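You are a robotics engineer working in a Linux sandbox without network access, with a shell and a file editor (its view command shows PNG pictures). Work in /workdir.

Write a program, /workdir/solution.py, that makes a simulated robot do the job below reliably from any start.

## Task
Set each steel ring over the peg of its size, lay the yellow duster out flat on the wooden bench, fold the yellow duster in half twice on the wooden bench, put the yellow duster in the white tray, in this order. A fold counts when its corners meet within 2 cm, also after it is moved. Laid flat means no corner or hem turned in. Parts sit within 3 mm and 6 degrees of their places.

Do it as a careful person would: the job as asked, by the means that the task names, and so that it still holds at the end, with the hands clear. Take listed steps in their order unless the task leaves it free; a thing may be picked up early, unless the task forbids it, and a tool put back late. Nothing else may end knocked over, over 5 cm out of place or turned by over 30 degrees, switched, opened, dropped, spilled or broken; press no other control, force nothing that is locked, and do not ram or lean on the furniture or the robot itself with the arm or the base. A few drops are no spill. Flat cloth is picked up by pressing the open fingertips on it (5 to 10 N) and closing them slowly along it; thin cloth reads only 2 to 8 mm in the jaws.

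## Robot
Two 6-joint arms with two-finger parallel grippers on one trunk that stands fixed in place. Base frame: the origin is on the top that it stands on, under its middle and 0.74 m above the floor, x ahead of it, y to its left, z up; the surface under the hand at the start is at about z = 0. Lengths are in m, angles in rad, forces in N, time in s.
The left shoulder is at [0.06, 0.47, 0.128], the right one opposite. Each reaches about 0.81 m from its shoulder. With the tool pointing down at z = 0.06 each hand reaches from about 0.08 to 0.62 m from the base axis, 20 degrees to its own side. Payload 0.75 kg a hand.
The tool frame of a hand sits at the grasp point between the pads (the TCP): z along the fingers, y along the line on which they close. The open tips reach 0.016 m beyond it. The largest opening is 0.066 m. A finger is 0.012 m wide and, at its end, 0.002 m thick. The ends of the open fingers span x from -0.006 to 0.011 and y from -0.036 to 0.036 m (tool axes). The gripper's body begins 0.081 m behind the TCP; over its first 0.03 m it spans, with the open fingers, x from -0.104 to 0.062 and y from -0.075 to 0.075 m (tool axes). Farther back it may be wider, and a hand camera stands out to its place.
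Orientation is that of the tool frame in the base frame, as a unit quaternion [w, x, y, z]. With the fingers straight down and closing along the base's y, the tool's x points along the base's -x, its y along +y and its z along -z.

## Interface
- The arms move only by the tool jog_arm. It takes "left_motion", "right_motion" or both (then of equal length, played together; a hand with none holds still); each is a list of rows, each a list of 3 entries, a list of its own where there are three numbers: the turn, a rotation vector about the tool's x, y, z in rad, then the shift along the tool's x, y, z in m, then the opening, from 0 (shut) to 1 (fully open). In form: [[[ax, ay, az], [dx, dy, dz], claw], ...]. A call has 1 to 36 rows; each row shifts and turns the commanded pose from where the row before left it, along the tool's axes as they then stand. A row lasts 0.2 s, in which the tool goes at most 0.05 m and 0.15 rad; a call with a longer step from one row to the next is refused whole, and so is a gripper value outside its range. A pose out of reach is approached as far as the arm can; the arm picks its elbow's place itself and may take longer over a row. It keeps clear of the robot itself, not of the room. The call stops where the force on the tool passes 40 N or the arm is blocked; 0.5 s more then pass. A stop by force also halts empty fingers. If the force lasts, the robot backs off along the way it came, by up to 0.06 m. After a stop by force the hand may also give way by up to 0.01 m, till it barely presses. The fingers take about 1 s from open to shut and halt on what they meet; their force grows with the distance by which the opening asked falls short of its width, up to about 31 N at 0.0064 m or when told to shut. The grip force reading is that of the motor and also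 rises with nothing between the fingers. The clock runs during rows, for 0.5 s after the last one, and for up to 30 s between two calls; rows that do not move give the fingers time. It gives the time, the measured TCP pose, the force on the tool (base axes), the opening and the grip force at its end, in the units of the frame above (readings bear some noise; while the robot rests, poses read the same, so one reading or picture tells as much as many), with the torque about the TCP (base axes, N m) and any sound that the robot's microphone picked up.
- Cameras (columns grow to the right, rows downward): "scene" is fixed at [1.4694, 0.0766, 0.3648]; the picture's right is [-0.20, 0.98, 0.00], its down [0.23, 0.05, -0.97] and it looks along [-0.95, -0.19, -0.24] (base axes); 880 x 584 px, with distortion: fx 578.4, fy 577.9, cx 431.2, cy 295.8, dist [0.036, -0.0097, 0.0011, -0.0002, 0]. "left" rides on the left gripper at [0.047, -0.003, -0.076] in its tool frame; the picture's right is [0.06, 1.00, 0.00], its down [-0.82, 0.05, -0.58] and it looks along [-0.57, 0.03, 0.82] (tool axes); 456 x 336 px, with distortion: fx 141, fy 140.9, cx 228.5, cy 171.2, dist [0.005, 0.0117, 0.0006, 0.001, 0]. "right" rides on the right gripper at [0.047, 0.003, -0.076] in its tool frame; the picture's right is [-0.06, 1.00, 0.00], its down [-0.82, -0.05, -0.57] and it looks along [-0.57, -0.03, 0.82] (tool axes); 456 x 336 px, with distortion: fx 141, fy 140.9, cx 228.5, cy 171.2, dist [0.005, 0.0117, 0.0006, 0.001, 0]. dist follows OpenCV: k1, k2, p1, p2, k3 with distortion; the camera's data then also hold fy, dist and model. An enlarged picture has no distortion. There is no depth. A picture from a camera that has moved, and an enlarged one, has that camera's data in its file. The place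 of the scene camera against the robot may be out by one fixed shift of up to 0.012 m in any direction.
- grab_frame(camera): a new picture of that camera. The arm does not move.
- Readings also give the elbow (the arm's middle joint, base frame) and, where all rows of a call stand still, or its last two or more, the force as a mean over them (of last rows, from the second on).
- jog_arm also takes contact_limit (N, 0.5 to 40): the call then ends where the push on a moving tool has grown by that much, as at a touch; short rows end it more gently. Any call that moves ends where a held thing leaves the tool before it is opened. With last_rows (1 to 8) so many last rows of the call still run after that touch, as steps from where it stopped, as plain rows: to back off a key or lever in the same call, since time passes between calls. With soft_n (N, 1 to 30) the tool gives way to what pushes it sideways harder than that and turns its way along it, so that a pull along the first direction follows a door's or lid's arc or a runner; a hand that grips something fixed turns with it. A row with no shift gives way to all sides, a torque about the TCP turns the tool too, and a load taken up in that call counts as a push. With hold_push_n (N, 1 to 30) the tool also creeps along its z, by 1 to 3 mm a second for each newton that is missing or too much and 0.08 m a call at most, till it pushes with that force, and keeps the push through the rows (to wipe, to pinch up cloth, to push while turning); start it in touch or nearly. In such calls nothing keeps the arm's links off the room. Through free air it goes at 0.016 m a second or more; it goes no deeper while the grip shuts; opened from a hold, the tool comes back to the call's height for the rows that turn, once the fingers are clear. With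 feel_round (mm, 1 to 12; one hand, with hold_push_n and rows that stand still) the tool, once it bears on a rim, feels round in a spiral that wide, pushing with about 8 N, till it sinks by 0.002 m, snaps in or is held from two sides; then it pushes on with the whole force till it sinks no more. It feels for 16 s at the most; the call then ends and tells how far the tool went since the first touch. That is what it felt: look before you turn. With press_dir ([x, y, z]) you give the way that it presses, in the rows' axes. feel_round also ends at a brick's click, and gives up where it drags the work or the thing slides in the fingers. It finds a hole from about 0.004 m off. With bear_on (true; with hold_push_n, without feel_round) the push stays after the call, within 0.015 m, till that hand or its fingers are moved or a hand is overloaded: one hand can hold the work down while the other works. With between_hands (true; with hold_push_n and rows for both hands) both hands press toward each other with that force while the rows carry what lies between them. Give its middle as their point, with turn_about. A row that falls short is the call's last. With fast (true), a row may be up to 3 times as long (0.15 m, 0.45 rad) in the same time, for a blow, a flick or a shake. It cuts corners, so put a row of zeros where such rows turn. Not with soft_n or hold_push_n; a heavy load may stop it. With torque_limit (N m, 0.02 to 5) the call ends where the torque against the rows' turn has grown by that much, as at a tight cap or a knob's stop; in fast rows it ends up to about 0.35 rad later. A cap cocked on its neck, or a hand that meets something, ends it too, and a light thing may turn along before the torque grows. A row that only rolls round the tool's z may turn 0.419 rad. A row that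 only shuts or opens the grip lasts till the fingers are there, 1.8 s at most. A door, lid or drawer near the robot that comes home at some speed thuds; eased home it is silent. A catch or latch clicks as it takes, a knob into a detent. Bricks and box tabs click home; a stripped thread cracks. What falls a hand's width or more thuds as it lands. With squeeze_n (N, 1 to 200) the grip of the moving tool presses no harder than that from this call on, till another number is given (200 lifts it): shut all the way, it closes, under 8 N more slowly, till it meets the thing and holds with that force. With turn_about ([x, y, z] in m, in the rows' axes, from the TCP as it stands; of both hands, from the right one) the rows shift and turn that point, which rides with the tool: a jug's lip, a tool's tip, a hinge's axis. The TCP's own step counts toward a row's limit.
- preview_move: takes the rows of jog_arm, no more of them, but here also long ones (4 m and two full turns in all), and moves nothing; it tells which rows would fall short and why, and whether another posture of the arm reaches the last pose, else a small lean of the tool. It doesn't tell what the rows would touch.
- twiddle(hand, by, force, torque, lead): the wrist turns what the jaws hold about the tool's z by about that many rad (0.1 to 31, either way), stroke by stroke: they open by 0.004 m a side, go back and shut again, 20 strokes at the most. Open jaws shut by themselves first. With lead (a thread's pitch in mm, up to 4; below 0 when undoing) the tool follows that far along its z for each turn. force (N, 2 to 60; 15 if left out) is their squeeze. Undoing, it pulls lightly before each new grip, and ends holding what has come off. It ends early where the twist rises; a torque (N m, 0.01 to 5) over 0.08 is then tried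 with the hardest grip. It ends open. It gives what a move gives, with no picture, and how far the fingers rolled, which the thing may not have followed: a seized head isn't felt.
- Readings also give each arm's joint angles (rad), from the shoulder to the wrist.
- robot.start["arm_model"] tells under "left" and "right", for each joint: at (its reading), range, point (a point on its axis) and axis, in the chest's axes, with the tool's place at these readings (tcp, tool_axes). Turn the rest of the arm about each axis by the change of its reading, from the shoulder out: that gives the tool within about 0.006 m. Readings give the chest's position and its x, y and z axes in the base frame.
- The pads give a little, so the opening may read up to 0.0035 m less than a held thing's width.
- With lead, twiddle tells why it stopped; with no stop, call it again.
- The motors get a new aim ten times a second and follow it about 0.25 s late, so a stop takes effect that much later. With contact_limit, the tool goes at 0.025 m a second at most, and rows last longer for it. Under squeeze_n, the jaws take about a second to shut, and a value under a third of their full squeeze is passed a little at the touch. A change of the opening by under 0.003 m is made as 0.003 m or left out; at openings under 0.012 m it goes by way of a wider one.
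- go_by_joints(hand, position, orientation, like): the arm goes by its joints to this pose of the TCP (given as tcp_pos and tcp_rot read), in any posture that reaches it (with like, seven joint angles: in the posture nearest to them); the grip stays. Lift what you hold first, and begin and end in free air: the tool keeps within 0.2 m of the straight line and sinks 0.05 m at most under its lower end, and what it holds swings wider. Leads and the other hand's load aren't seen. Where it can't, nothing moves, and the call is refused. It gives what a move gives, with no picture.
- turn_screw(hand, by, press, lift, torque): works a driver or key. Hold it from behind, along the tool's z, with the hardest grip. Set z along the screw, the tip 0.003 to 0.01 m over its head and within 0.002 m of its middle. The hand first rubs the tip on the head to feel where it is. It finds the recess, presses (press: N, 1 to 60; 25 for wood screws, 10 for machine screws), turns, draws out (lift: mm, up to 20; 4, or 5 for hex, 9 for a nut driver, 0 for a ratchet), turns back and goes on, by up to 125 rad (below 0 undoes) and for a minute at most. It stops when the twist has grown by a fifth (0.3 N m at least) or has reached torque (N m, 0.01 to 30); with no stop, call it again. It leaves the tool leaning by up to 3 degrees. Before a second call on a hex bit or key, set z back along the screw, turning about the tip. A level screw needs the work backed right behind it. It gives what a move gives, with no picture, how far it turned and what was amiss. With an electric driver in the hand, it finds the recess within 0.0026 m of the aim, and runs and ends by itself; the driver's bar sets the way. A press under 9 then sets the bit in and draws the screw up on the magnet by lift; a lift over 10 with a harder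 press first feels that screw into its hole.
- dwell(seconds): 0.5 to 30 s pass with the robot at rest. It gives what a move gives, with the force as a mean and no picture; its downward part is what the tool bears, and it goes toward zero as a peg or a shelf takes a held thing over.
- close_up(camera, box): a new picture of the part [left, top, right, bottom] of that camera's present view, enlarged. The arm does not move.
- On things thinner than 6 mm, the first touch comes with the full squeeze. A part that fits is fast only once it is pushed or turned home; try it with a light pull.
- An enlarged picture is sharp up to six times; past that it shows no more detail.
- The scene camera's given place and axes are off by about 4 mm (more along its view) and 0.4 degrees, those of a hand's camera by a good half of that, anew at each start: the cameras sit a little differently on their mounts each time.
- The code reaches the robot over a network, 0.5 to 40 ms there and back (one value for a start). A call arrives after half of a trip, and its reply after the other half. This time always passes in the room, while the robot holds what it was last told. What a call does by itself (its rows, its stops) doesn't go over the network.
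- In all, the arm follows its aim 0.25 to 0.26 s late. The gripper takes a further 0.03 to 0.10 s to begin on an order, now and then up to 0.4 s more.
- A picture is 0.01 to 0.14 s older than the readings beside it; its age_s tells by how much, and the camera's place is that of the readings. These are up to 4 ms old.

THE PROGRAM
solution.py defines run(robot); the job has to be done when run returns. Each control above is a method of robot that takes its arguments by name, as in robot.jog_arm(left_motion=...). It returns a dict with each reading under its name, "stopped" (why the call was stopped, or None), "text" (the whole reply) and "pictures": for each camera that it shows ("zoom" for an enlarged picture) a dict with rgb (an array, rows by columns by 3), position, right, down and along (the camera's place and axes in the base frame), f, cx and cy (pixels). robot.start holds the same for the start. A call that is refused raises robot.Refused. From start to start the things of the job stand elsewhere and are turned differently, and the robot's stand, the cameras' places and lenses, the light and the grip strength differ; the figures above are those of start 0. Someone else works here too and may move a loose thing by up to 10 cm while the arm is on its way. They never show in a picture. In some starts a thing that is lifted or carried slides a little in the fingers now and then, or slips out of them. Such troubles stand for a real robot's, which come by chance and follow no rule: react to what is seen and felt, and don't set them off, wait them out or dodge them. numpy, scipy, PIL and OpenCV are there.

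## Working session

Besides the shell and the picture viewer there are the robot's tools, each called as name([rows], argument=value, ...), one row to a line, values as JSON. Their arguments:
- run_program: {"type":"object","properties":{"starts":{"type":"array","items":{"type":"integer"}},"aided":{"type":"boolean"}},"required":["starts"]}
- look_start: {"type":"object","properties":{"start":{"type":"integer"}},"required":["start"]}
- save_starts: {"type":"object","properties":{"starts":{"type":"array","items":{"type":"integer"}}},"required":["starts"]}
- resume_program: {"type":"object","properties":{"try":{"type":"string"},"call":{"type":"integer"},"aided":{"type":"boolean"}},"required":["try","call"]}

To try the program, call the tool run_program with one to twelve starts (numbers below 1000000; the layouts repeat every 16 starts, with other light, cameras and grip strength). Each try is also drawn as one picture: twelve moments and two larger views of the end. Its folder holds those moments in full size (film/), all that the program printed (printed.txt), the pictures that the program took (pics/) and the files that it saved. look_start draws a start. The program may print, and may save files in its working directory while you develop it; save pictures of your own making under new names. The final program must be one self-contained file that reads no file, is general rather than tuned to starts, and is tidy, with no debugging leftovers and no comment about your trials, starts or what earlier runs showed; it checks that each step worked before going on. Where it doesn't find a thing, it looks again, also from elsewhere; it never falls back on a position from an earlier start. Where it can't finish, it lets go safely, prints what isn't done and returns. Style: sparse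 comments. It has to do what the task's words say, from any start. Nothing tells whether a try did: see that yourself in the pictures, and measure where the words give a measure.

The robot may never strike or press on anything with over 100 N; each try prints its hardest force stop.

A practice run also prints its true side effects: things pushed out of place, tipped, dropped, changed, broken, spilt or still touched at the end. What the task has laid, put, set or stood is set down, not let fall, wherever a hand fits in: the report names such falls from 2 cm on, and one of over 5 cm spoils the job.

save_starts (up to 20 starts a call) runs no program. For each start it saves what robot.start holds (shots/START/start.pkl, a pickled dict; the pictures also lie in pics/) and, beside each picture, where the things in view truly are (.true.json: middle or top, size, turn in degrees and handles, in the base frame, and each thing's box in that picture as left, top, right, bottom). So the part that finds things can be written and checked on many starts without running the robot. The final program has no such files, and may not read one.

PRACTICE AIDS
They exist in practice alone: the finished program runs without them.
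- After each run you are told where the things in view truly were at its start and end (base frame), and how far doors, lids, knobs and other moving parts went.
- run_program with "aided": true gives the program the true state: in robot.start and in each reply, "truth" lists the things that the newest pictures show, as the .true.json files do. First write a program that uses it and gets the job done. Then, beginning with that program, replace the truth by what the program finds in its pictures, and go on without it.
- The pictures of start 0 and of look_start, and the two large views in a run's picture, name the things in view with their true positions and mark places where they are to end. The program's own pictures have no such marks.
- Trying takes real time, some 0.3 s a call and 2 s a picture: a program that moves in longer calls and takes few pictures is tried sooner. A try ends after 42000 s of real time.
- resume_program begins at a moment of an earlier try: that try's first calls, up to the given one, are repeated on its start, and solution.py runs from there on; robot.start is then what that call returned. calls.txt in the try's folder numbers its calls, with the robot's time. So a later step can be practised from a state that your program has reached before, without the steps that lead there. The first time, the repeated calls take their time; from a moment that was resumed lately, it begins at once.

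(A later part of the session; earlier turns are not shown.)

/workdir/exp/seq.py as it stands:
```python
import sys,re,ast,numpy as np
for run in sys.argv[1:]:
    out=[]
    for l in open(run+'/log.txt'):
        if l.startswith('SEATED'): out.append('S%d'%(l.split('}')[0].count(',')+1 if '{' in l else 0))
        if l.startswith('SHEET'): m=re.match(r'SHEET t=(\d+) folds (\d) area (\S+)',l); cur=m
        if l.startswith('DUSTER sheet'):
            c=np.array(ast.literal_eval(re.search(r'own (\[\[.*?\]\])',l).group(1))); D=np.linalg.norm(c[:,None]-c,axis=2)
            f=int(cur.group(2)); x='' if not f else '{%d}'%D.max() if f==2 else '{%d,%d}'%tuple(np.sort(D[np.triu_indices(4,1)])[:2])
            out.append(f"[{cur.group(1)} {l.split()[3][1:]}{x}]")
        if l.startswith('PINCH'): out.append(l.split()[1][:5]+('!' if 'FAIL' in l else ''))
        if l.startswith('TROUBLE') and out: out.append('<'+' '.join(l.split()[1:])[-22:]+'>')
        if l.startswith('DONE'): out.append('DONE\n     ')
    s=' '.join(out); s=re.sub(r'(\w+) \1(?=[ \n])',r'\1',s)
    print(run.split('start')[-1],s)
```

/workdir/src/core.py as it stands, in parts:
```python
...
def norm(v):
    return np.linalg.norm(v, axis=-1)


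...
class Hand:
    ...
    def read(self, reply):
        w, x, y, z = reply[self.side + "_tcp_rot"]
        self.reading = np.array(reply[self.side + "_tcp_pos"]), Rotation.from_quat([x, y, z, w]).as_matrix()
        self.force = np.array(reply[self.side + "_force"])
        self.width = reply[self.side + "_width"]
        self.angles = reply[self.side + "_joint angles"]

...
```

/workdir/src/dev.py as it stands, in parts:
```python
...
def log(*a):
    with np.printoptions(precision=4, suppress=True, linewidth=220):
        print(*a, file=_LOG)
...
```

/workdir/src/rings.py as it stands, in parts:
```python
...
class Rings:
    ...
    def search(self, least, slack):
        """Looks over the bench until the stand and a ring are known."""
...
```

```bash
cd /workdir; python3 exp/seq.py runs/022_start*; cat src/rings.py
```

```text
48 S6 [197 .23] first trail apex [271 .85] first trail apex [344 .99] fold1 [370 .51{12,13}] fold2! fold2 [408 .33{213}] first trail apex [484 .71] pair [516 .87] pair [544 .98] fold1 [570 .49{9,10}] fold2! fold2 [609 .26{16}] stow [641 .26{28}] DONE
      [644 .26] middl [680 .23] first trail apex [769 .57] first trail apex [847 .97] pair [885 .98] pair [918 .92] first trail
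51 S6 [162 .26] first trail apex [240 .5] first <t reach [0.25 0.2 0. ]> [276 .2] first < reach [0.26 0.18 0. ]> [314 .17] middl [342 .17] first < reach [0.21 0.22 0. ]> [377 .19] first trail! trail <no second corner shows> [452 .27] middl [476 .21] first trail! trail apex [572 .89] first < reach [0.21 0.12 0. ]> [608 .23] first trail <no second corner shows> [668 .46] middl [701 .23] first! <er is not where it was> [717 .23] first trail apex [791 .93] fold1 [820 .5{25,31}] fold2! fold2 [856 .24{95}] stow! stow [898 .27{28}] DONE
     
53 S5 <ster is not to be seen> <ster is not to be seen> <ster is not to be seen> <ster is not to be seen> <ster is not to be seen> <ster is not to be seen> [502 .28] first <an arm is held up> [543 .46] first <an arm is held up> [583 .26] middl [616 .22] first <an arm is held up> [651 .28] first <an arm is held up> [693 .25] middl [723 .18] first <an arm is held up> [759 .33] first <an arm is held up> [800 .24] middl [828 .2] first <an arm is held up> [868 .21] first <an arm is held up> [905 .34] middl [935 .22] first! first <an arm is held up> [980 .43] first <an arm is held up> [1019 .4] middl [1047 .24] first <an arm is held up> [1084 .28] first <an arm is held up> [1124 .23] middl [1154 .17] first <an arm is held up>
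54 S5 <ster is not to be seen> <ster is not to be seen> <ster is not to be seen> <ster is not to be seen> <ster is not to be seen> <ster is not to be seen> [507 .23] first <an arm is held up> [549 .45] first <an arm is held up> [587 .42] middl [615 .23] first < reach [0.31 0.13 0. ]> [654 .31] first! first trail apex [742 .96] pair [775 .96] first trail! trail apex [860 .93] fold1 [887 .51{24,25}] fold2 [915 .3{172}] first trail apex [995 .8] pair [1025 .96] pair [1056 .98] fold1 fold1! fold1 [1093 .5{12,18}] fold2! fold2 [1131 .27{25}] stow
56 S5 <ster is not to be seen> [250 .24] first <an arm is held up> [294 .4] middl [323 .16] first <ster is not to be seen> [356 .18] first <no corner trails> [388 .24] middl [422 .22] first trail apex [497 .96] fold1 [527 .5{7,20}] fold2 [551 .26{17}] stow [585 .27{43}] DONE
      [586 .27] middl [623 .22] first trail <no second corner shows> [677 .5] pair [707 .98] pair [737 .97] first trail apex [810 .92] pair [840 .98] fold1 [867 .5{21,37}] fold2 [892 .27{39}] stow! stow [939 .28{39}] stow! stow! stow! <annot be pinched there> [989 .28{39}] stow [1023 .28{56}] DONE
     
57 S5 [302 .27] first trail apex [375 .99] fold1 [407 .5{17,19}] fold2 [435 .32{164}] first trail apex [519 .44] first trail apex [594 .97] fold1 [627 .43{39,51}] fold2 [653 .27{170}] stow! stow! stow! <annot be pinched there> [699 .28{171}] first trail apex [778 .99] fold1 fold1! fold1 [818 .5{12,24}] fold2 [843 .26{74}] stow [877 .27{84}] DONE
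     
58 S0 <ster is not to be seen> <ster is not to be seen> <ster is not to be seen> <ster is not to be seen> <ster is not to be seen> <ster is not to be seen> <ster is not to be seen> <ster is not to be seen> <ster is not to be seen> <ster is not to be seen> <ster is not to be seen> <ster is not to be seen> <ster is not to be seen> <ster is not to be seen> <ster is not to be seen> <ster is not to be seen> <ster is not to be seen> <ster is not to be seen> <ster is not to be seen> <ster is not to be seen> <ster is not to be seen> <ster is not to be seen> <ster is not to be seen> <ster is not to be seen> <ster is not to be seen> <ster is not to be seen> <ster is not to be seen> <ster is not to be seen> <ster is not to be seen> <ster is not to be seen> DONE
      <ster is not to be seen> <ster is not to be seen> <ster is not to be seen> <ster is not to be seen> <ster is not to be seen> <ster is not to be seen> <ster is not to be seen> <ster is not to be seen> <ster is not to be seen> <ster is not to be seen> <ster is not to be seen> <ster is not to be seen> <ster is not to be seen> <ster is not to be seen> <ster is not to be seen> <ster is not to be seen> <ster is not to be seen> <ster is not to be seen> <ster is not to be seen> <ster is not to be seen> <ster is not to be seen> <ster is not to be seen> <ster is not to be seen> <ster is not to be seen> <ster is not to be seen> <ster is not to be seen> <ster is not to be seen> <ster is not to be seen> <ster is not to be seen> <ster is not to be seen> DONE
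      <ster is not to be seen> <ster is not to be seen> <ster is not to be seen> <ster is not to be seen> <ster is not to be seen> <ster is not to be seen> <ster is not to be seen> <ster is not to be seen> <ster is not to be seen> <ster is not to be seen> <ster is not to be seen> <ster is not to be seen> <ster is not to be seen> <ster is not to be seen> <ster is not to be seen> <ster is not to be seen> <ster is not to be seen> <ster is not to be seen> <ster is not to be seen> <ster is not to be seen> <ster is not to be seen> <ster is not to be seen> <ster is not to be seen> <ster is not to be seen> <ster is not to be seen> <ster is not to be seen> <ster is not to be seen> <ster is not to be seen> <ster is not to be seen> <ster is not to be seen> DONE
      <ster is not to be seen> <ster is not to be seen> <ster is not to be seen> <ster is not to be seen> <ster is not to be seen> <ster is not to be seen> <ster is not to be seen> <ster is not to be seen> <ster is not to be seen> <ster is not to be seen> <ster is not to be seen> <ster is not to be seen> <ster is not to be seen> <ster is not to be seen> <ster is not to be seen> <ster is not to be seen> <ster is not to be seen> <ster is not to be seen> <ster is not to be seen> <ster is not to be seen> <ster is not to be seen> <ster is not to be seen> <ster is not to be seen> <ster is not to be seen> <ster is not to be seen> <ster is not to be seen> <ster is not to be seen> <ster is not to be seen> <ster is not to be seen> <ster is not to be seen> DONE
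     
59 S4 <ster is not to be seen> <ster is not to be seen> <ster is not to be seen> <ster is not to be seen> [345 .26] first <an arm is held up> [385 .33] middl [418 .19] first <an arm is held up> [455 .34] first trail apex [539 .9] pair [574 .92] <each [ 0.44 -0.05 0. ]> [584 .92] <each [ 0.44 -0.05 0. ]> [594 .92] middl [626 .23] first trail <no second corner shows> [688 .32] first trail apex [767 .92] pair [797 .96] fold1 [825 .49{15,22}] fold2 [854 .31{222}] first trail apex [931 .98] fold1 [958 .5{11,15}] fold2 [985 .27{33}] stow [1021 .3{88}] DONE
     
60 S6 [269 .28] first <ot reach [0.3 0.1 0. ]> [308 .28] first trail apex [384 .96] pair [414 .98] fold1 [442 .49{22,23}] fold2 [468 .27{33}] stow [504 .28{49}] DONE
      [505 .28] middl [545 .2] first <ster is not to be seen> [574 .19] first <ster is not to be seen> [606 .21] middl [636 .2] first trail <no second corner shows> [691 .32] first trail apex [771 .94] first trail <no second corner shows> [832 .58] first trail <no second corner shows> [890 .39] middl [927 .2] first trail
61 S0 <ster is not to be seen> <ster is not to be seen> <ster is not to be seen> <ster is not to be seen> <ster is not to be seen> [394 .28] middl [424 .17] first <an arm is held up> [462 .31] first trail apex [536 .98] fold1 [566 .5{5,19}] fold2 [593 .25{46}] stow [626 .25{45}] DONE
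      [628 .25] middl [664 .24] first trail <no second corner shows> [725 .39] first trail apex [807 .9] first trail apex [884 .95] pair pair! pair! pair [937 .96] first trail! trail apex [1028 .64] first
62 S6 [152 .26] first trail apex [226 .67] pair [252 .98] fold1 [276 .47{11,19}] fold2 [302 .33{160}] first trail apex [378 .93] fold1 [403 .49{16,25}] fold2! fold2 [441 .26{57}] stow [472 .28{58}] DONE
      [474 .28] middl [506 .24] first <ot reach [0.3 0.2 0. ]> [546 .16] first trail apex [622 .98] pair [653 .98] pair [685 .99] pair [721 .9] pair [752 .89] pair [782 .93] middl [812 .2] first < reach [0.28 0.15 0. ]> [846 .25] first < reach [0.21 0.17 0. ]> [883 .24] middl [910 .18] first
63 S5 <ster is not to be seen> <ster is not to be seen> <ster is not to be seen> <ster is not to be seen> <ster is not to be seen> <ster is not to be seen> <ster is not to be seen> <ster is not to be seen> <ster is not to be seen> <ster is not to be seen> <ster is not to be seen> <ster is not to be seen> <ster is not to be seen> <ster is not to be seen> <ster is not to be seen> <ster is not to be seen> <ster is not to be seen> <ster is not to be seen> <ster is not to be seen> <ster is not to be seen> <ster is not to be seen> <ster is not to be seen> <ster is not to be seen> <ster is not to be seen> <ster is not to be seen> <ster is not to be seen> <ster is not to be seen> <ster is not to be seen> <ster is not to be seen> <ster is not to be seen> DONE
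      <ster is not to be seen> <ster is not to be seen> <ster is not to be seen> <ster is not to be seen> <ster is not to be seen> <ster is not to be seen> <ster is not to be seen> <ster is not to be seen> <ster is not to be seen> <ster is not to be seen> <ster is not to be seen> <ster is not to be seen> <ster is not to be seen> <ster is not to be seen> <ster is not to be seen> <ster is not to be seen> <ster is not to be seen> <ster is not to be seen> <ster is not to be seen> <ster is not to be seen> <ster is not to be seen> <ster is not to be seen> <ster is not to be seen> <ster is not to be seen> <ster is not to be seen> <ster is not to be seen> <ster is not to be seen> <ster is not to be seen> <ster is not to be seen> <ster is not to be seen> DONE
      <ster is not to be seen> <ster is not to be seen> <ster is not to be seen> <ster is not to be seen> <ster is not to be seen> <ster is not to be seen> <ster is not to be seen> <ster is not to be seen> <ster is not to be seen> <ster is not to be seen> <ster is not to be seen> <ster is not to be seen> <ster is not to be seen> <ster is not to be seen> <ster is not to be seen> <ster is not to be seen> <ster is not to be seen> <ster is not to be seen> <ster is not to be seen> <ster is not to be seen> <ster is not to be seen> <ster is not to be seen> <ster is not to be seen> <ster is not to be seen> <ster is not to be seen> <ster is not to be seen> <ster is not to be seen> <ster is not to be seen> <ster is not to be seen> <ster is not to be seen> DONE
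      <ster is not to be seen> <ster is not to be seen> <ster is not to be seen> <ster is not to be seen> <ster is not to be seen> <ster is not to be seen> <ster is not to be seen> <ster is not to be seen> <ster is not to be seen> <ster is not to be seen> <ster is not to be seen> <ster is not to be seen> <ster is not to be seen> <ster is not to be seen> <ster is not to be seen> <ster is not to be seen> <ster is not to be seen> <ster is not to be seen> <ster is not to be seen> <ster is not to be seen> <ster is not to be seen> <ster is not to be seen> <ster is not to be seen> <ster is not to be seen> <ster is not to be seen> <ster is not to be seen> <ster is not to be seen> <ster is not to be seen> <ster is not to be seen> <ster is not to be seen> DONE
     


GRASP = np.array([0.0, 0.0, 0.010])
RED = -0.22
TURNED = 2.45
SEARCH = (("right", (0.53, -0.26), 1.3), ("right", (0.3, -0.15), 0.3), ("right", (0.57, -0.17), None),
          ("right", (0.4, -0.03), None), ("left", (0.52, -0.1), -1.4), ("left", (0.3, 0.0), -0.6),
          ("left", (0.62, 0.04), None), ("right", (0.69, -0.13), TURNED), ("right", (0.71, -0.25), TURNED),
          ("right", (0.68, -0.03), TURNED), ("right", (0.2, -0.1), None), ("right", (0.55, -0.42), -0.9),
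          ("left", (0.4, 0.22), None))


class Held:
    """A ring in the jaws: its middle in tool axes, and the tool's tilt that makes it level."""

    def __init__(self, hand, ring):
        pose = hand.now
        rot = axes_of(pose)
        axis = ring.axis @ rot
        self.bore = ring.bore
        self.middle = (ring.middle - pose[:3]) @ rot
        self.tilt = np.arctan2(-axis[0], -axis[2])


class Rings:
    """Finds the rings and sets each over its peg."""

    def __init__(self, body):
        self.body = body
        self.survey = Survey(body.hands)
        self.stand = None
        self.loose = {}
        self.seated = set()
        self.leans = dict.fromkeys(BORES, 0.0)
        self.tried = {bore: [] for bore in BORES}

    def missing(self):
        return [bore for bore in BORES if bore not in self.seated]

    def run(self):
        for count in range(24):
            if not self.missing():
                return
            try:
                if self.stand is None or not self.loose:
                    self.search(*((1, 0.012) if count else (6, 0.05)))
                self.fetch(min(self.loose, key=self.effort))
            except Trouble as trouble:
                pass  # PRINT
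                log('TROUBLE', trouble)  # dev

    def effort(self, bore):
        return norm(self.loose[bore].place[:3] - self.body.right.shoulder) + 0.1 * len(self.tried[bore])

    @contextmanager
    def watching(self, hand, point, distance, yaw=None):
        """Holds the camera over a point. Turned round, the hand sees a far one from above, between its fingers."""
        body, bearing = self.body, hand.bearing(point)
        if yaw != TURNED:
            body.alone(hand, hand.pose(point, yaw, spot=eye(distance, 0.24 - distance / 4)), 0.8 * distance - 0.05, grip=JAW, hold=1)
            yield
            return
        way = [hand.pose(at(hand.shoulder + 0.46 * level(bearing), 0.2), bearing + swing) for swing in (0.0, TURNED)]
        pose = hand.pose(point, bearing + TURNED, spot=eye(0.25, 0.9), spare=0.02, loose=True)
        body.alone(hand, way[0], 0.2, grip=JAW)
        body.move({hand: [way[1], pose]}, hold=2)
        try:
            yield
        finally:
            body.move({hand: way[::-1]})

    def search(self, least, slack):
        """Looks over the bench until the stand and a ring are known."""
        for count, (side, place, yaw) in enumerate(SEARCH):
            if count >= least and self.stand and self.loose:
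                return
            hand, centre = getattr(self.body, side), at(place, 0.0)
            with self.watching(hand, centre, 0.35, yaw):
                DEV['tag'] = 'survey'  # dev
                view = self.body.picture(hand, centre, 1.4)
                for top in self.spots(view, centre, 0.3)[:8]:
                    DEV['tag'] = 'spot'  # dev
                    close = self.body.picture(hand, top, min(6.0, 24 * norm(top - view.pos)))
                    self.note(close, fit_ring(close, top, 0.005, self.missing()), slack)
            self.survey.solve()
            view.locate()
            self.see_stand(view, centre, slack)
            self.survey.solve()
            dev_marks(self)  # dev
        if self.stand is None or not self.loose:
            raise Trouble("the stand or the rings are not to be seen")

    def spots(self, view, centre, half):
        """Tops of what may be rings, apart from those that are done."""
        tops = []
        for top in spot_rings(view, centre, half):
            raised = view.ground(view.project(top), SEAT + THICK)
            pegs = [bore for bore in BORES if self.stand and norm(raised - peg_top(self.stand.place, bore)) < 0.016]
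            if not self.seated.intersection(pegs) and view.clear(top + 0.014 * ROUND).all():
                tops.append(raised if pegs else top)
        return tops

    def see_stand(self, view, centre, slack):
        fits = {bore: fit_peg(view, top, bore, 0.004) for bore, top in spot_pegs(view, centre, 0.3).items()}
        tops = {bore: top for bore, (top, score) in fits.items() if score > 0.5}
        log('   pegs', {b: round(float(s), 2) for b, (t, s) in fits.items()})  # dev
        if len(tops) < 4:
            return
        first, last = max(tops), min(tops)
        yaw = heading(tops[last] - tops[first])
        place = np.r_[tops[first] - PEG_PLACE[first] * level(yaw), yaw]
        off = 0.0 if self.stand is None else norm((place - self.stand.place)[:2])
        stretch = norm(tops[last] - tops[first]) / (PEG_PLACE[last] - PEG_PLACE[first])
        if len(tops) < 6 and (abs(stretch - 1) > 0.04 or 0.025 < off < 0.07):
            return
        if self.stand is None or off > 1.5 * slack:
            self.stand = Mark(place, PEG_TOP, 0.0003)
        for bore, top in tops.items():
            self.survey.add(view, self.stand, top, PEG_PLACE[bore])

    def note(self, view, ring, slack):
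        """Keeps a sighting of a ring; False if it is a poor one or the ring is on its peg."""
        log('   ring', ring.bore, ring.top, round(np.degrees(ring.tilt)), round(ring.score, 2))  # dev
        if ring.score < 0.62 or view.clear(ring.top + ROUND * OUTER[ring.bore] / 2).mean() < 0.9:
            return False
        if self.stand and self.sits(view, ring):
            self.seated.add(ring.bore)
            self.loose.pop(ring.bore, None)
            return False
        mark = self.loose.get(ring.bore)
        if mark is None or norm(mark.place[:3] - ring.top) > slack:
            rivals = [bore for bore, other in self.loose.items() if norm(other.place[:3] - ring.top) < 0.025]
            if (mark or rivals) and norm(ring.top - view.pos) > 0.42:
                return False
            self.loose = {bore: other for bore, other in self.loose.items() if bore not in rivals}
            mark = self.loose[ring.bore] = Mark(np.r_[ring.top, 0.0], THICK + BOARD / 2, 0.006)
        self.survey.add(view, mark, ring.top, ranged=True)
        self.leans[ring.bore] = ring.axis @ level(view.hand.bearing(ring.top))
        return True

    def sits(self, view, ring, peg=None, leeway=0.004):
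        peg = peg_top(self.stand.place, ring.bore) if peg is None else peg
        off = norm((view.ground(view.project(ring.top), SEAT + THICK) - peg)[:2])
        return off < leeway and ring.tilt < 0.15 and ring.top[2] < SEAT + THICK + 0.011

    def fetch(self, bore):
        body, top = self.body, self.loose[bore].place[:3]

        def lean(hand):
            try:
                return hand.pose(top, spot=GRASP, spare=0.003)[4]
            except Trouble:
                return np.pi

        hand = body.right if lean(body.right) <= max(0.7, lean(body.left)) else body.left
        view, ring = self.inspect(hand, bore)
        held = self.grasp(hand, view, ring)
        try:
            if hand is body.right and self.seat(hand, held):
                return
        except Trouble:
            self.stage(hand, held)
            raise
        self.stage(hand, held)

    def inspect(self, hand, bore):
        """A last close look at a ring, which follows it if it has been moved."""
        mark = self.loose.pop(bore)
        top = mark.place[:3]
        for _ in range(3):
            turned = norm((top - hand.shoulder)[:2]) > 0.66 and self.leans[bore] > (0.2 if self.tried[bore] else 0.35)
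            with self.watching(hand, top, 0.17, TURNED if turned else None):
                DEV['tag'] = f'ring{bore}'  # dev
                view = self.body.picture(hand, top, 5.0 if turned else 3.0)
                ring = fit_ring(view, top, 0.009, self.missing())
                found = ring.score > 0.62 and abs(ring.top[2] - top[2]) < 0.012
                wide = None if found else self.body.picture(hand, top, 1.2)
            if found:
                if ring.bore == bore:
                    self.loose[bore] = mark
                if not self.note(view, ring, 0.007):
                    raise Trouble("that ring needs no moving")
                mark = self.loose.pop(ring.bore)
                self.survey.solve()
                rest = THICK + self.ground_under(view, ring, mark.place[2])
                rests = ring.tilt < 0.1 and abs(mark.place[2] - rest) < 0.011
                if rests:
                    mark.height, mark.leeway = rest, 0.0005
                    self.survey.solve()
                view.locate()
                return view, Ring(mark.place[:3], ring.lean * (not rests), ring.bore, ring.score)
            spots = [spot for spot in self.spots(wide, top, 0.15)
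                     if all(norm(spot - other.place[:3]) > 0.025 for other in self.loose.values())]
            if not spots:
                break
            top = min(spots, key=lambda spot: norm(spot - top))
        raise Trouble(f"the {bore} mm ring is not where it was")

    @staticmethod
    def ground_under(view, ring, z):
        """Height of what a level ring lies on, told by the colour round it."""
        around = ring.top - THICK * UP + ROUND * (OUTER[ring.bore] / 2 + 0.008)
        red = (yellowness(view.sample(view.logs, view.project(around))) < RED).mean()
        return BOARD * (red > 0.55 or (red > 0.15 and z > THICK + BOARD / 2))

    def clutter(self, view, centre, half, boards):
        """Places round a point, and which of them something stands on."""
        places, logs, valid = view.plan(centre, half)
        hue = yellowness(logs)
        taken = valid & ((hue > 0.35) | (boards & (hue < RED)))
        for bore, mark in self.loose.items():
            taken |= norm((places - mark.place[:3])[..., :2]) < OUTER[bore] / 2 + 0.003
        if self.stand and centre[2] < SEAT:
            along = (places - self.stand.place[:3]) @ turn(self.stand.place[3] * UP)
            taken |= (abs(along[..., 0] - 0.12) < 0.162) & (abs(along[..., 1]) < 0.035 - 0.05 * along[..., 0])
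        return places, taken

    def grasp(self, hand, view, ring):
        body = self.body
        radius = OUTER[ring.bore] / 2
        opening = min(JAW, 2 * radius + 0.02)
        places, taken = self.clutter(view, at(ring.middle, max(0.0, ring.middle[2] - THICK / 2)), 0.06, ring.middle[2] < 0.013)
        wanted = body.right.pose(peg_top(self.stand.place, ring.bore) + 0.03 * UP, spot=GRASP)[4]
        choices = []
        for swing in np.radians(np.arange(-90, 91, 10)):
            yaw = hand.bearing(ring.middle) + swing
            ahead, aside = ring.axis @ level(yaw), ring.axis @ level(yaw + np.pi / 2)
            tilt = np.clip(wanted - np.arcsin(ahead), -0.45, 0.6)
            try:
                pose = hand.pose(ring.middle + (0.002 + 0.003 * ring.tilt) * UP, yaw, tilt, GRASP, 0.006)
            except Trouble:
                continue
            local = abs((places - ring.middle) @ turn(yaw * UP))
            fingers = (local[..., 0] < 0.011) & (local[..., 1] > radius) & (local[..., 1] < opening / 2 + 0.007)
            cost = 6 * taken[fingers].mean() + 0.25 * swing ** 2 + 3 * abs(aside) + 3 * abs(pose[4] - tilt)
            cost += sum(np.cos(yaw - tried) ** 6 for tried in self.tried[ring.bore][-3:])
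            choices.append((cost + 20 * max(0.0, abs(pose[4]) - 0.85), pose))
        if not choices:
            raise Trouble(f"the {ring.bore} mm ring is out of reach")
        pose = min(choices, key=lambda choice: choice[0])[1]
        dev_grasp(hand, ring, pose)  # dev
        body.ease({hand: moved(pose, (0.016 + radius * np.sin(ring.tilt) / 2) * UP)}, 0.0025, grip=opening)
        for push in range(3):
            if hand.now[2] < pose[2] + 0.002 or (push and hand.force[2] > 9):
                break
            body.shift(hand, (pose[2] - hand.now[2]) * UP, speed=0.06)
        if hand.now[2] < pose[2] + 0.006 + 0.008 * ring.tilt:
            body.move({hand: hand.aim}, grip=0.0)
            if -0.004 < hand.width - 2 * radius < 0.0013:
                held = Held(hand, ring)
                body.rise(hand, hand.now[2] + 0.02)
                return held
            body.move({hand: hand.aim}, grip=opening)
        body.rise(hand, pose[2] + 0.035)
        self.tried[ring.bore].append(pose[3])
        self.loose[ring.bore] = Mark(np.r_[ring.top, 0.0], ring.top[2], 0.006)
        raise Trouble(f"the {ring.bore} mm ring was not gripped well")

    @staticmethod
    def check_grip(hand, held):
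        if hand.width < OUTER[held.bore] - 0.008:
            raise Trouble(f"the {held.bore} mm ring slipped out")

    def stage(self, hand, held):
        """Sets a held ring down on free bench, where the right hand can take it squarely."""
        body, centre = self.body, np.array([0.26, -0.04, 0.0])
        if hand.width < 0.015:
            return
        tilt = np.clip(held.tilt, -0.4, 0.85)
        body.alone(hand, hand.pose(at(centre, 0.05) + 0.07 * level(hand.bearing(centre)), tilt=tilt, spot=held.middle), 0.1)
        self.check_grip(hand, held)
        DEV['tag'] = 'stage'  # dev
        view = body.picture(hand, centre, 1.0)
        places, taken = self.clutter(view, centre, 0.12, True)
        for top in spot_rings(view, centre, 0.14):
            taken |= norm(places - top) < 0.03
        room = np.minimum(cv2.distanceTransform((~taken).astype(np.uint8), cv2.DIST_L2, 5) * GRID, 0.06)
        spot = places[np.unravel_index((room - 0.3 * norm(places - centre)).argmax(), room.shape)]
        lowest = THICK / 2 + OUTER[held.bore] / 2 * abs(np.sin(tilt - held.tilt))
        pose = hand.pose(at(spot, lowest + 0.008), tilt=tilt, spot=held.middle, spare=0.003)
        body.move({hand: moved(pose, 0.05 * UP)})
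        body.ease({hand: pose}, 0.006)
        body.shift(hand, -0.007 * UP)
        body.move({hand: hand.aim}, grip=OUTER[held.bore] + 0.016)
        body.rise(hand, hand.now[2] + 0.03)
        self.loose[held.bore] = Mark(np.r_[at(spot, THICK), 0.0], THICK, 0.006)

    def sight(self, hand, held):
        """Measures the peg and the held ring in one picture."""
        top = peg_top(self.stand.place, held.bore)
        self.body.travel({hand: hand.pose(top, tilt=held.tilt, spot=eye(0.14, -0.02))}, 0.1, hold=1)
        self.check_grip(hand, held)
        rot = axes_of(hand.now)
        guess = hand.now[:3] + rot @ held.middle + THICK / 2 * UP
        DEV['tag'] = f'peg{held.bore}'  # dev
        view = self.body.picture(hand, 0.35 * top + 0.65 * guess, 2.2)
        peg, score = fit_peg(view, top, held.bore, 0.008)
        log('   peg', (peg - top) * 1000, round(score, 2))  # dev
        if score < 0.45:
            self.stand, stand = None, self.stand
            self.see_stand(self.body.picture(hand, top, 1.0), top, 0.0)
            raise Trouble(f"the {held.bore} mm peg is not where it was")
        if norm(peg - top) > 0.004:
            self.stand = Mark(self.stand.place + np.r_[peg - top, 0.0], PEG_TOP, 0.0003)
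        self.survey.add(view, self.stand, peg, PEG_PLACE[held.bore])
        self.survey.solve()
        pixel = view.project(peg)
        view.locate()
        ring = fit_ring(view, guess, 0.009, [held.bore], 0.004, known=True)
        peg = view.ground(pixel, PEG_TOP)
        dev_held(hand, held, ring, peg)  # dev
        if ring.score < 0.3:
            raise Trouble(f"the {held.bore} mm ring is not to be seen in the jaws")
        return peg, Held(hand, ring)

    def seat(self, hand, held):
        """Brings a held ring down over its peg. False if it has to be gripped anew."""
        body = self.body
        for dither in (0.0, -0.0012, 0.0012):
            top = peg_top(self.stand.place, held.bore)
            if not -0.3 < held.tilt < 0.6 or hand.pose(top + 0.025 * UP, None, held.tilt, held.middle, 0.003)[4] > held.tilt + 0.05:
                return False
            peg, seen = self.sight(hand, held)
            held.middle = seen.middle
            held.tilt += (seen.tilt - held.tilt) * (1.0 if abs(seen.tilt - held.tilt) > 0.05 else 0.7)
            over = peg + (THICK / 2 + 0.004) * UP + dither * level(hand.bearing(peg))
            goal = hand.pose(over, None, held.tilt, held.middle, 0.003)
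            if goal[4] > held.tilt + 0.05 or held.tilt > 0.7:
                return False
            body.ease({hand: goal}, 0.0009)
            self.check_grip(hand, held)
            dev_over(self, hand, held, peg)  # dev
            for step in (0.008, 0.006, 0.005, 0.004, 0.004):
                body.shift(hand, -step * UP)
                sunk = goal[2] - hand.now[2]
                log('   sunk', (hand.now - goal) * 1000)  # dev
                if sunk > 0.0155 or hand.force[2] > 11:
                    break
            if sunk > 0.0125:
                body.move({hand: hand.aim}, grip=OUTER[held.bore] + 0.012)
                self.confirm(hand, held.bore, peg)
                return True
            body.rise(hand, goal[2] + 0.012)
        return False

    def confirm(self, hand, bore, peg):
        top = at(peg, SEAT + THICK)
        self.body.move({hand: [moved(hand.aim, 0.045 * UP), hand.pose(top, tilt=0.2, spot=eye(0.16, 0.25))]}, hold=1)
        DEV['tag'] = f'placed{bore}'  # dev
        view = self.body.picture(hand, top, 3.0)
        ring = fit_ring(view, top, 0.012, [bore], known=True)
        dev_placed(view, ring, peg)  # dev
        if ring.score > 0.35 and self.sits(view, ring, peg):
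            self.seated.add(bore)
        else:
            self.loose[bore] = Mark(np.r_[ring.top, 0.0], ring.top[2], 0.006)
```

```bash
cd /workdir; grep -h "TIP mid fold2" runs/022_start{48,56,60,61,62}/log.txt | cut -c1-110 | head -24; python3 exp/util.py 6 260 'mid fold2' runs/022_start48 runs/022_start56 runs/022_start60 runs/022_start61
```

```text
TIP mid fold2 left [116. -61.] moved [ -4. -18.] in 38 flaw 3.8 [0.2 1.1 0.2 2.3 0.  0. ]
TIP mid fold2 left [112. -79.] moved [-0.  1.] in 37 flaw 3.7 [0.2 1.  0.1 2.3 0.  0. ]
TIP mid fold2 left [128. -68.] moved [ 1. -2.] in 36 flaw 1.9 [0.4 0.4 0.  1.  0.  0. ]
TIP mid fold2 left [129. -69.] None
TIP mid fold2 left [144. -73.] moved [-1.  7.] in 48 flaw 2.7 [0.5 1.  0.4 0.8 0.  0. ]
TIP mid fold2 left [143. -66.] moved [4. 2.] in 44 flaw 2.9 [0.6 1.  0.5 0.9 0.  0. ]
TIP mid fold2 left [131. -51.] moved [-0. -1.] in 33 flaw 4.6 [1.8 1.  1.1 0.8 0.  0. ]
TIP mid fold2 left [131. -53.] None
TIP mid fold2 left [130. -84.] moved [-3.  8.] in 48 flaw 4.9 [0.5 1.4 1.1 1.8 0.  0. ]
TIP mid fold2 left [126. -75.] None
TIP mid fold2 left [157. -63.] moved [3. 4.] in 44 flaw 1.5 [0.6 0.3 0.  0.6 0.  0. ]
TIP mid fold2 left [160. -59.] moved [ 0. -1.] in 45 flaw 1.7 [0.6 0.3 0.  0.8 0.  0. ]
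TIP mid fold2 left [146. -66.] moved [1. 1.] in 37 flaw 1.8 [0.4 0.4 0.  1.  0.  0. ]
TIP mid fold2 left [147. -65.] None
TIP mid fold2 left [150. -49.] moved [ 0. -1.] in 48 flaw 2.7 [0.6 0.8 0.  1.3 0.  0. ]
TIP mid fold2 left [150. -50.] moved [-1.  3.] in 46 flaw 4.5 [0.9 0.9 0.  2.7 0.  0. ]
```

View /tmp/a.png

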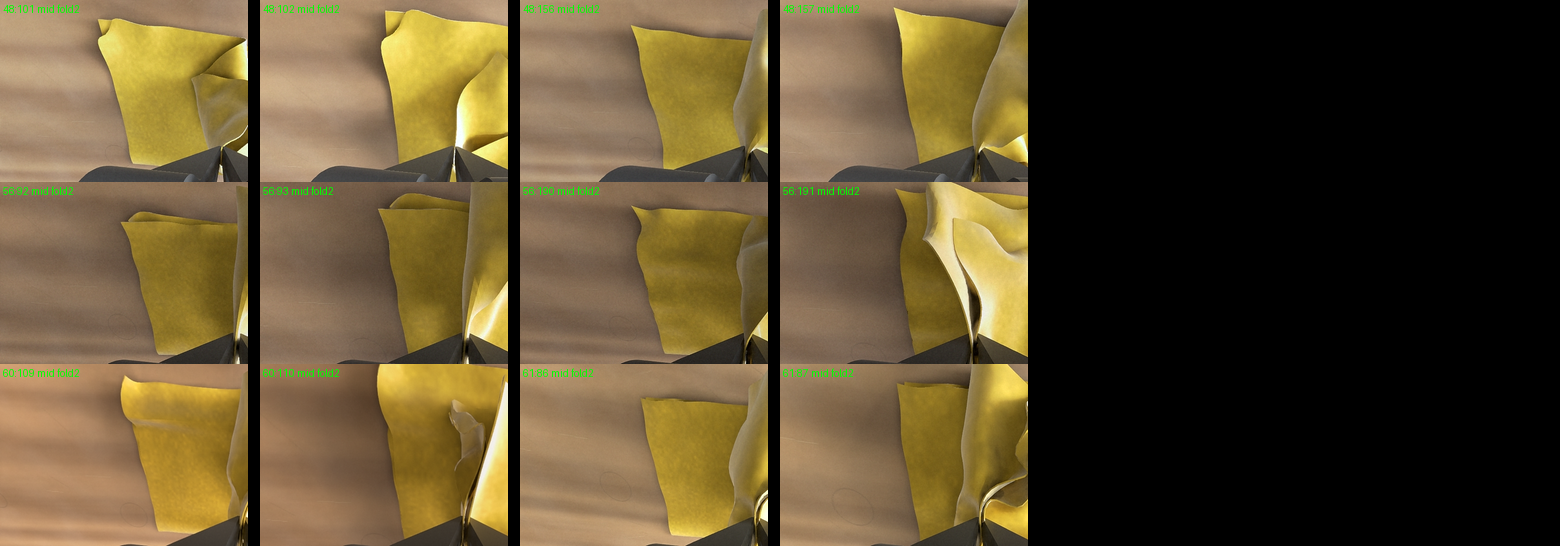

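```bash
cd /workdir; cat > /tmp/w.py <<'E'
import re,glob
for kind in ('fold2','stow','fold1'):
  out=[]
  for run in sorted(glob.glob('/workdir/runs/022_start*')):
    L=open(run+'/log.txt').read().split('\n')
    for i,l in enumerate(L):
        if l.startswith('PINCH '+kind+' left'):
            mv=[m for m in L[i-8:i] if '] L [' in m]
            w=[re.search(r' w (\S+)',m).group(1) for m in mv[-2:]]
            e=re.search(r'e \[.*?\]\[(.*?)\] F \[(.*?)\]',mv[-2]); 
            out.append(f"{run[-2:]}:{w[0]}>{w[1]}")
  print(kind,' '.join(out))
E
python3 /tmp/w.py; grep -n -B9 "PINCH fold2" runs/022_start56/log.txt | head -12 | cut -c1-170
```

```text
fold2 48:0.0>0.0 48:6.1>0.9 48:0.3>0.0 48:3.8>2.9 51:0.0>0.0 51:2.9>2.0 54:3.5>1.9 54:1.3>0.7 54:6.2>2.3 56:3.2>2.9 56:2.6>2.6 57:9.7>9.7 57:1.8>1.8 57:1.8>1.8 59:4.5>1.8 59:3.2>2.9 60:2.5>2.2 61:2.2>2.2 62:9.0>1.5 62:1.8>0.0 62:5.3>1.8
stow 48:3.2>2.6 51:0.9>0.6 51:3.5>3.1 54:9.6>8.5 56:2.6>1.6 56:0.0>0.0 56:1.3>1.0 56:0.0>0.0 56:1.9>0.0 56:0.6>0.3 56:2.6>2.6 57:0.0>0.0 57:0.0>0.0 57:0.0>0.0 57:2.5>2.2 59:3.9>1.6 60:7.3>2.2 61:2.2>2.2 62:4.5>2.5
fold1 48:1.7>1.7 48:2.0>2.0 51:1.8>1.8 54:1.8>1.8 54:2.5>2.3 56:2.2>2.2 56:2.2>2.2 57:1.4>1.4 57:2.2>1.8 57:1.8>1.8 59:2.4>1.3 59:2.5>1.8 60:2.2>2.2 61:1.9>1.9 62:1.8>1.8 62:2.0>1.8
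675-TIP take fold2 left [156. 224.] moved [-1.  2.] in -50 flaw 2.9 [0.4 0.5 0.  2.  0.  0. ]
676-  [3127s t=532.6 #432] L [0.224, 0.205, 0.033, -0.035, 0.003, -0.086] e [-4.2, -2.5, -0.8][0, 0, 6] F [-0.2, -1.5, 2.1] w 48.0
677-  [3130s t=533.3 #433] L [0.228, 0.207, 0.031, -0.041, 0.0, -0.079] e [-4.4, -1.2, -2.4][4, -2, 9] F [-1.2, -0.8, 3.2] w 48.0
678-   ease [-0.2033  1.343  -1.5311  3.3609 -2.0064  3.0933]
679-  [3135s t=534.2 #434] L [0.228, 0.207, 0.018, -0.041, 0.0, -0.079] e [-2.9, -2.2, -1.2][4, -1, 6] F [-1.3, -1.3, 3.0] w 48.0
680-  [3139s t=535.0 #435] L [0.228, 0.207, 0.016, -0.041, 0.0, -0.079] e [-2.9, -2.1, 0.4][4, -1, 6] F [-1.1, -0.6, 9.6] w 48.0
681-  [3173s t=537.7 #436] L [0.227, 0.183, 0.016, -0.041, 0.0, -0.079] e [0.5, 3.7, -0.3][3, 2, 10] F [-0.9, 5.4, 10.7] w 3.2
682-  [3189s t=538.8 #437] L [0.226, 0.158, 0.066, -0.041, 0.0, -0.079] e [-2.4, 5.9, -14.3][4, -12, 31] F [0.9, -0.1, -4.7] w 2.9
683-  pic 91 left up fold2
684:PINCH fold2 left 48 off [1.2 0.4 0.5] F 9.6 w 2.9 OK
--
1073-TIP take fold2 left [146. 227.] moved [-2.  0.] in -52 flaw 5.8 [1.4 1.3 0.  3.  0.  0. ]
```

```bash
cd /workdir; cat > exp/trails.py <<'E'
import sys,re,ast,numpy as np
rows=[]
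for run in sys.argv[1:]:
    L=open(run+'/log.txt').read().split('\n')
    for i,l in enumerate(L):
        if l.startswith('DUSTER trail'):
            c=np.array(ast.literal_eval(re.search(r'own (\[\[.*?\]\])',l).group(1)))
            nxt=[m for m in L[i+1:i+140] if m.startswith(('TIP take trail','TROUBLE','DUSTER sheet'))]
            if not nxt or not nxt[0].startswith('TIP'): continue
            tip=np.array(re.search(r'\[(.*?)\]',nxt[0]).group(1).split(),float)
            res=next((m for m in nxt if not m.startswith('TIP')),'? ? ? ?')
            d0=np.linalg.norm(c[:,:2]-[250,380],axis=1).min(); d1=np.linalg.norm(c[:,:2]-tip,axis=1).min()
            rows.append((round(np.linalg.norm(tip-[250,380])),round(d0),round(d1),res.split()[3] if res.startswith('DUSTER') else 'T:'+res.split()[2]))
print(' '.join('%d(%d,%d)%s'%r for r in sorted(rows)))
E
python3 exp/trails.py runs/022_start*
```

```text
177(44,33)T:right 192(12,1)T:right 195(99,21)T:right 215(38,5)T:right 219(50,43)T:second 229(39,15)T:right 235(78,64)T:second 246(56,4)T:right 248(9,4)T:second 265(93,11)T:second 266(11,1)T:right 267(43,6)0.98 274(57,5)0.9 275(35,34)T:? 276(73,129)0.57 277(31,9)T:right 277(45,6)T:second 278(87,7)0.94 281(16,29)T:? 286(104,10)0.9 287(93,2)0.96 288(51,9)T:second 290(25,23)T:right 291(24,2)0.96 295(81,15)0.93 299(8,3)T:second 301(37,25)0.95 304(8,3)0.44 307(24,13)0.8 309(16,20)0.99 314(23,5)0.92 315(57,1)0.89 318(40,9)0.64 321(49,4)0.5 330(10,1)0.85 335(24,1)0.93 338(54,3)0.97 340(57,2)T:second 348(3,2)0.97 348(29,8)0.92 349(16,3)0.71 354(4,5)0.99 354(6,3)0.67 355(40,9)0.99 358(11,3)0.98 360(5,2)0.98 361(40,2)0.93 372(4,4)0.96
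```

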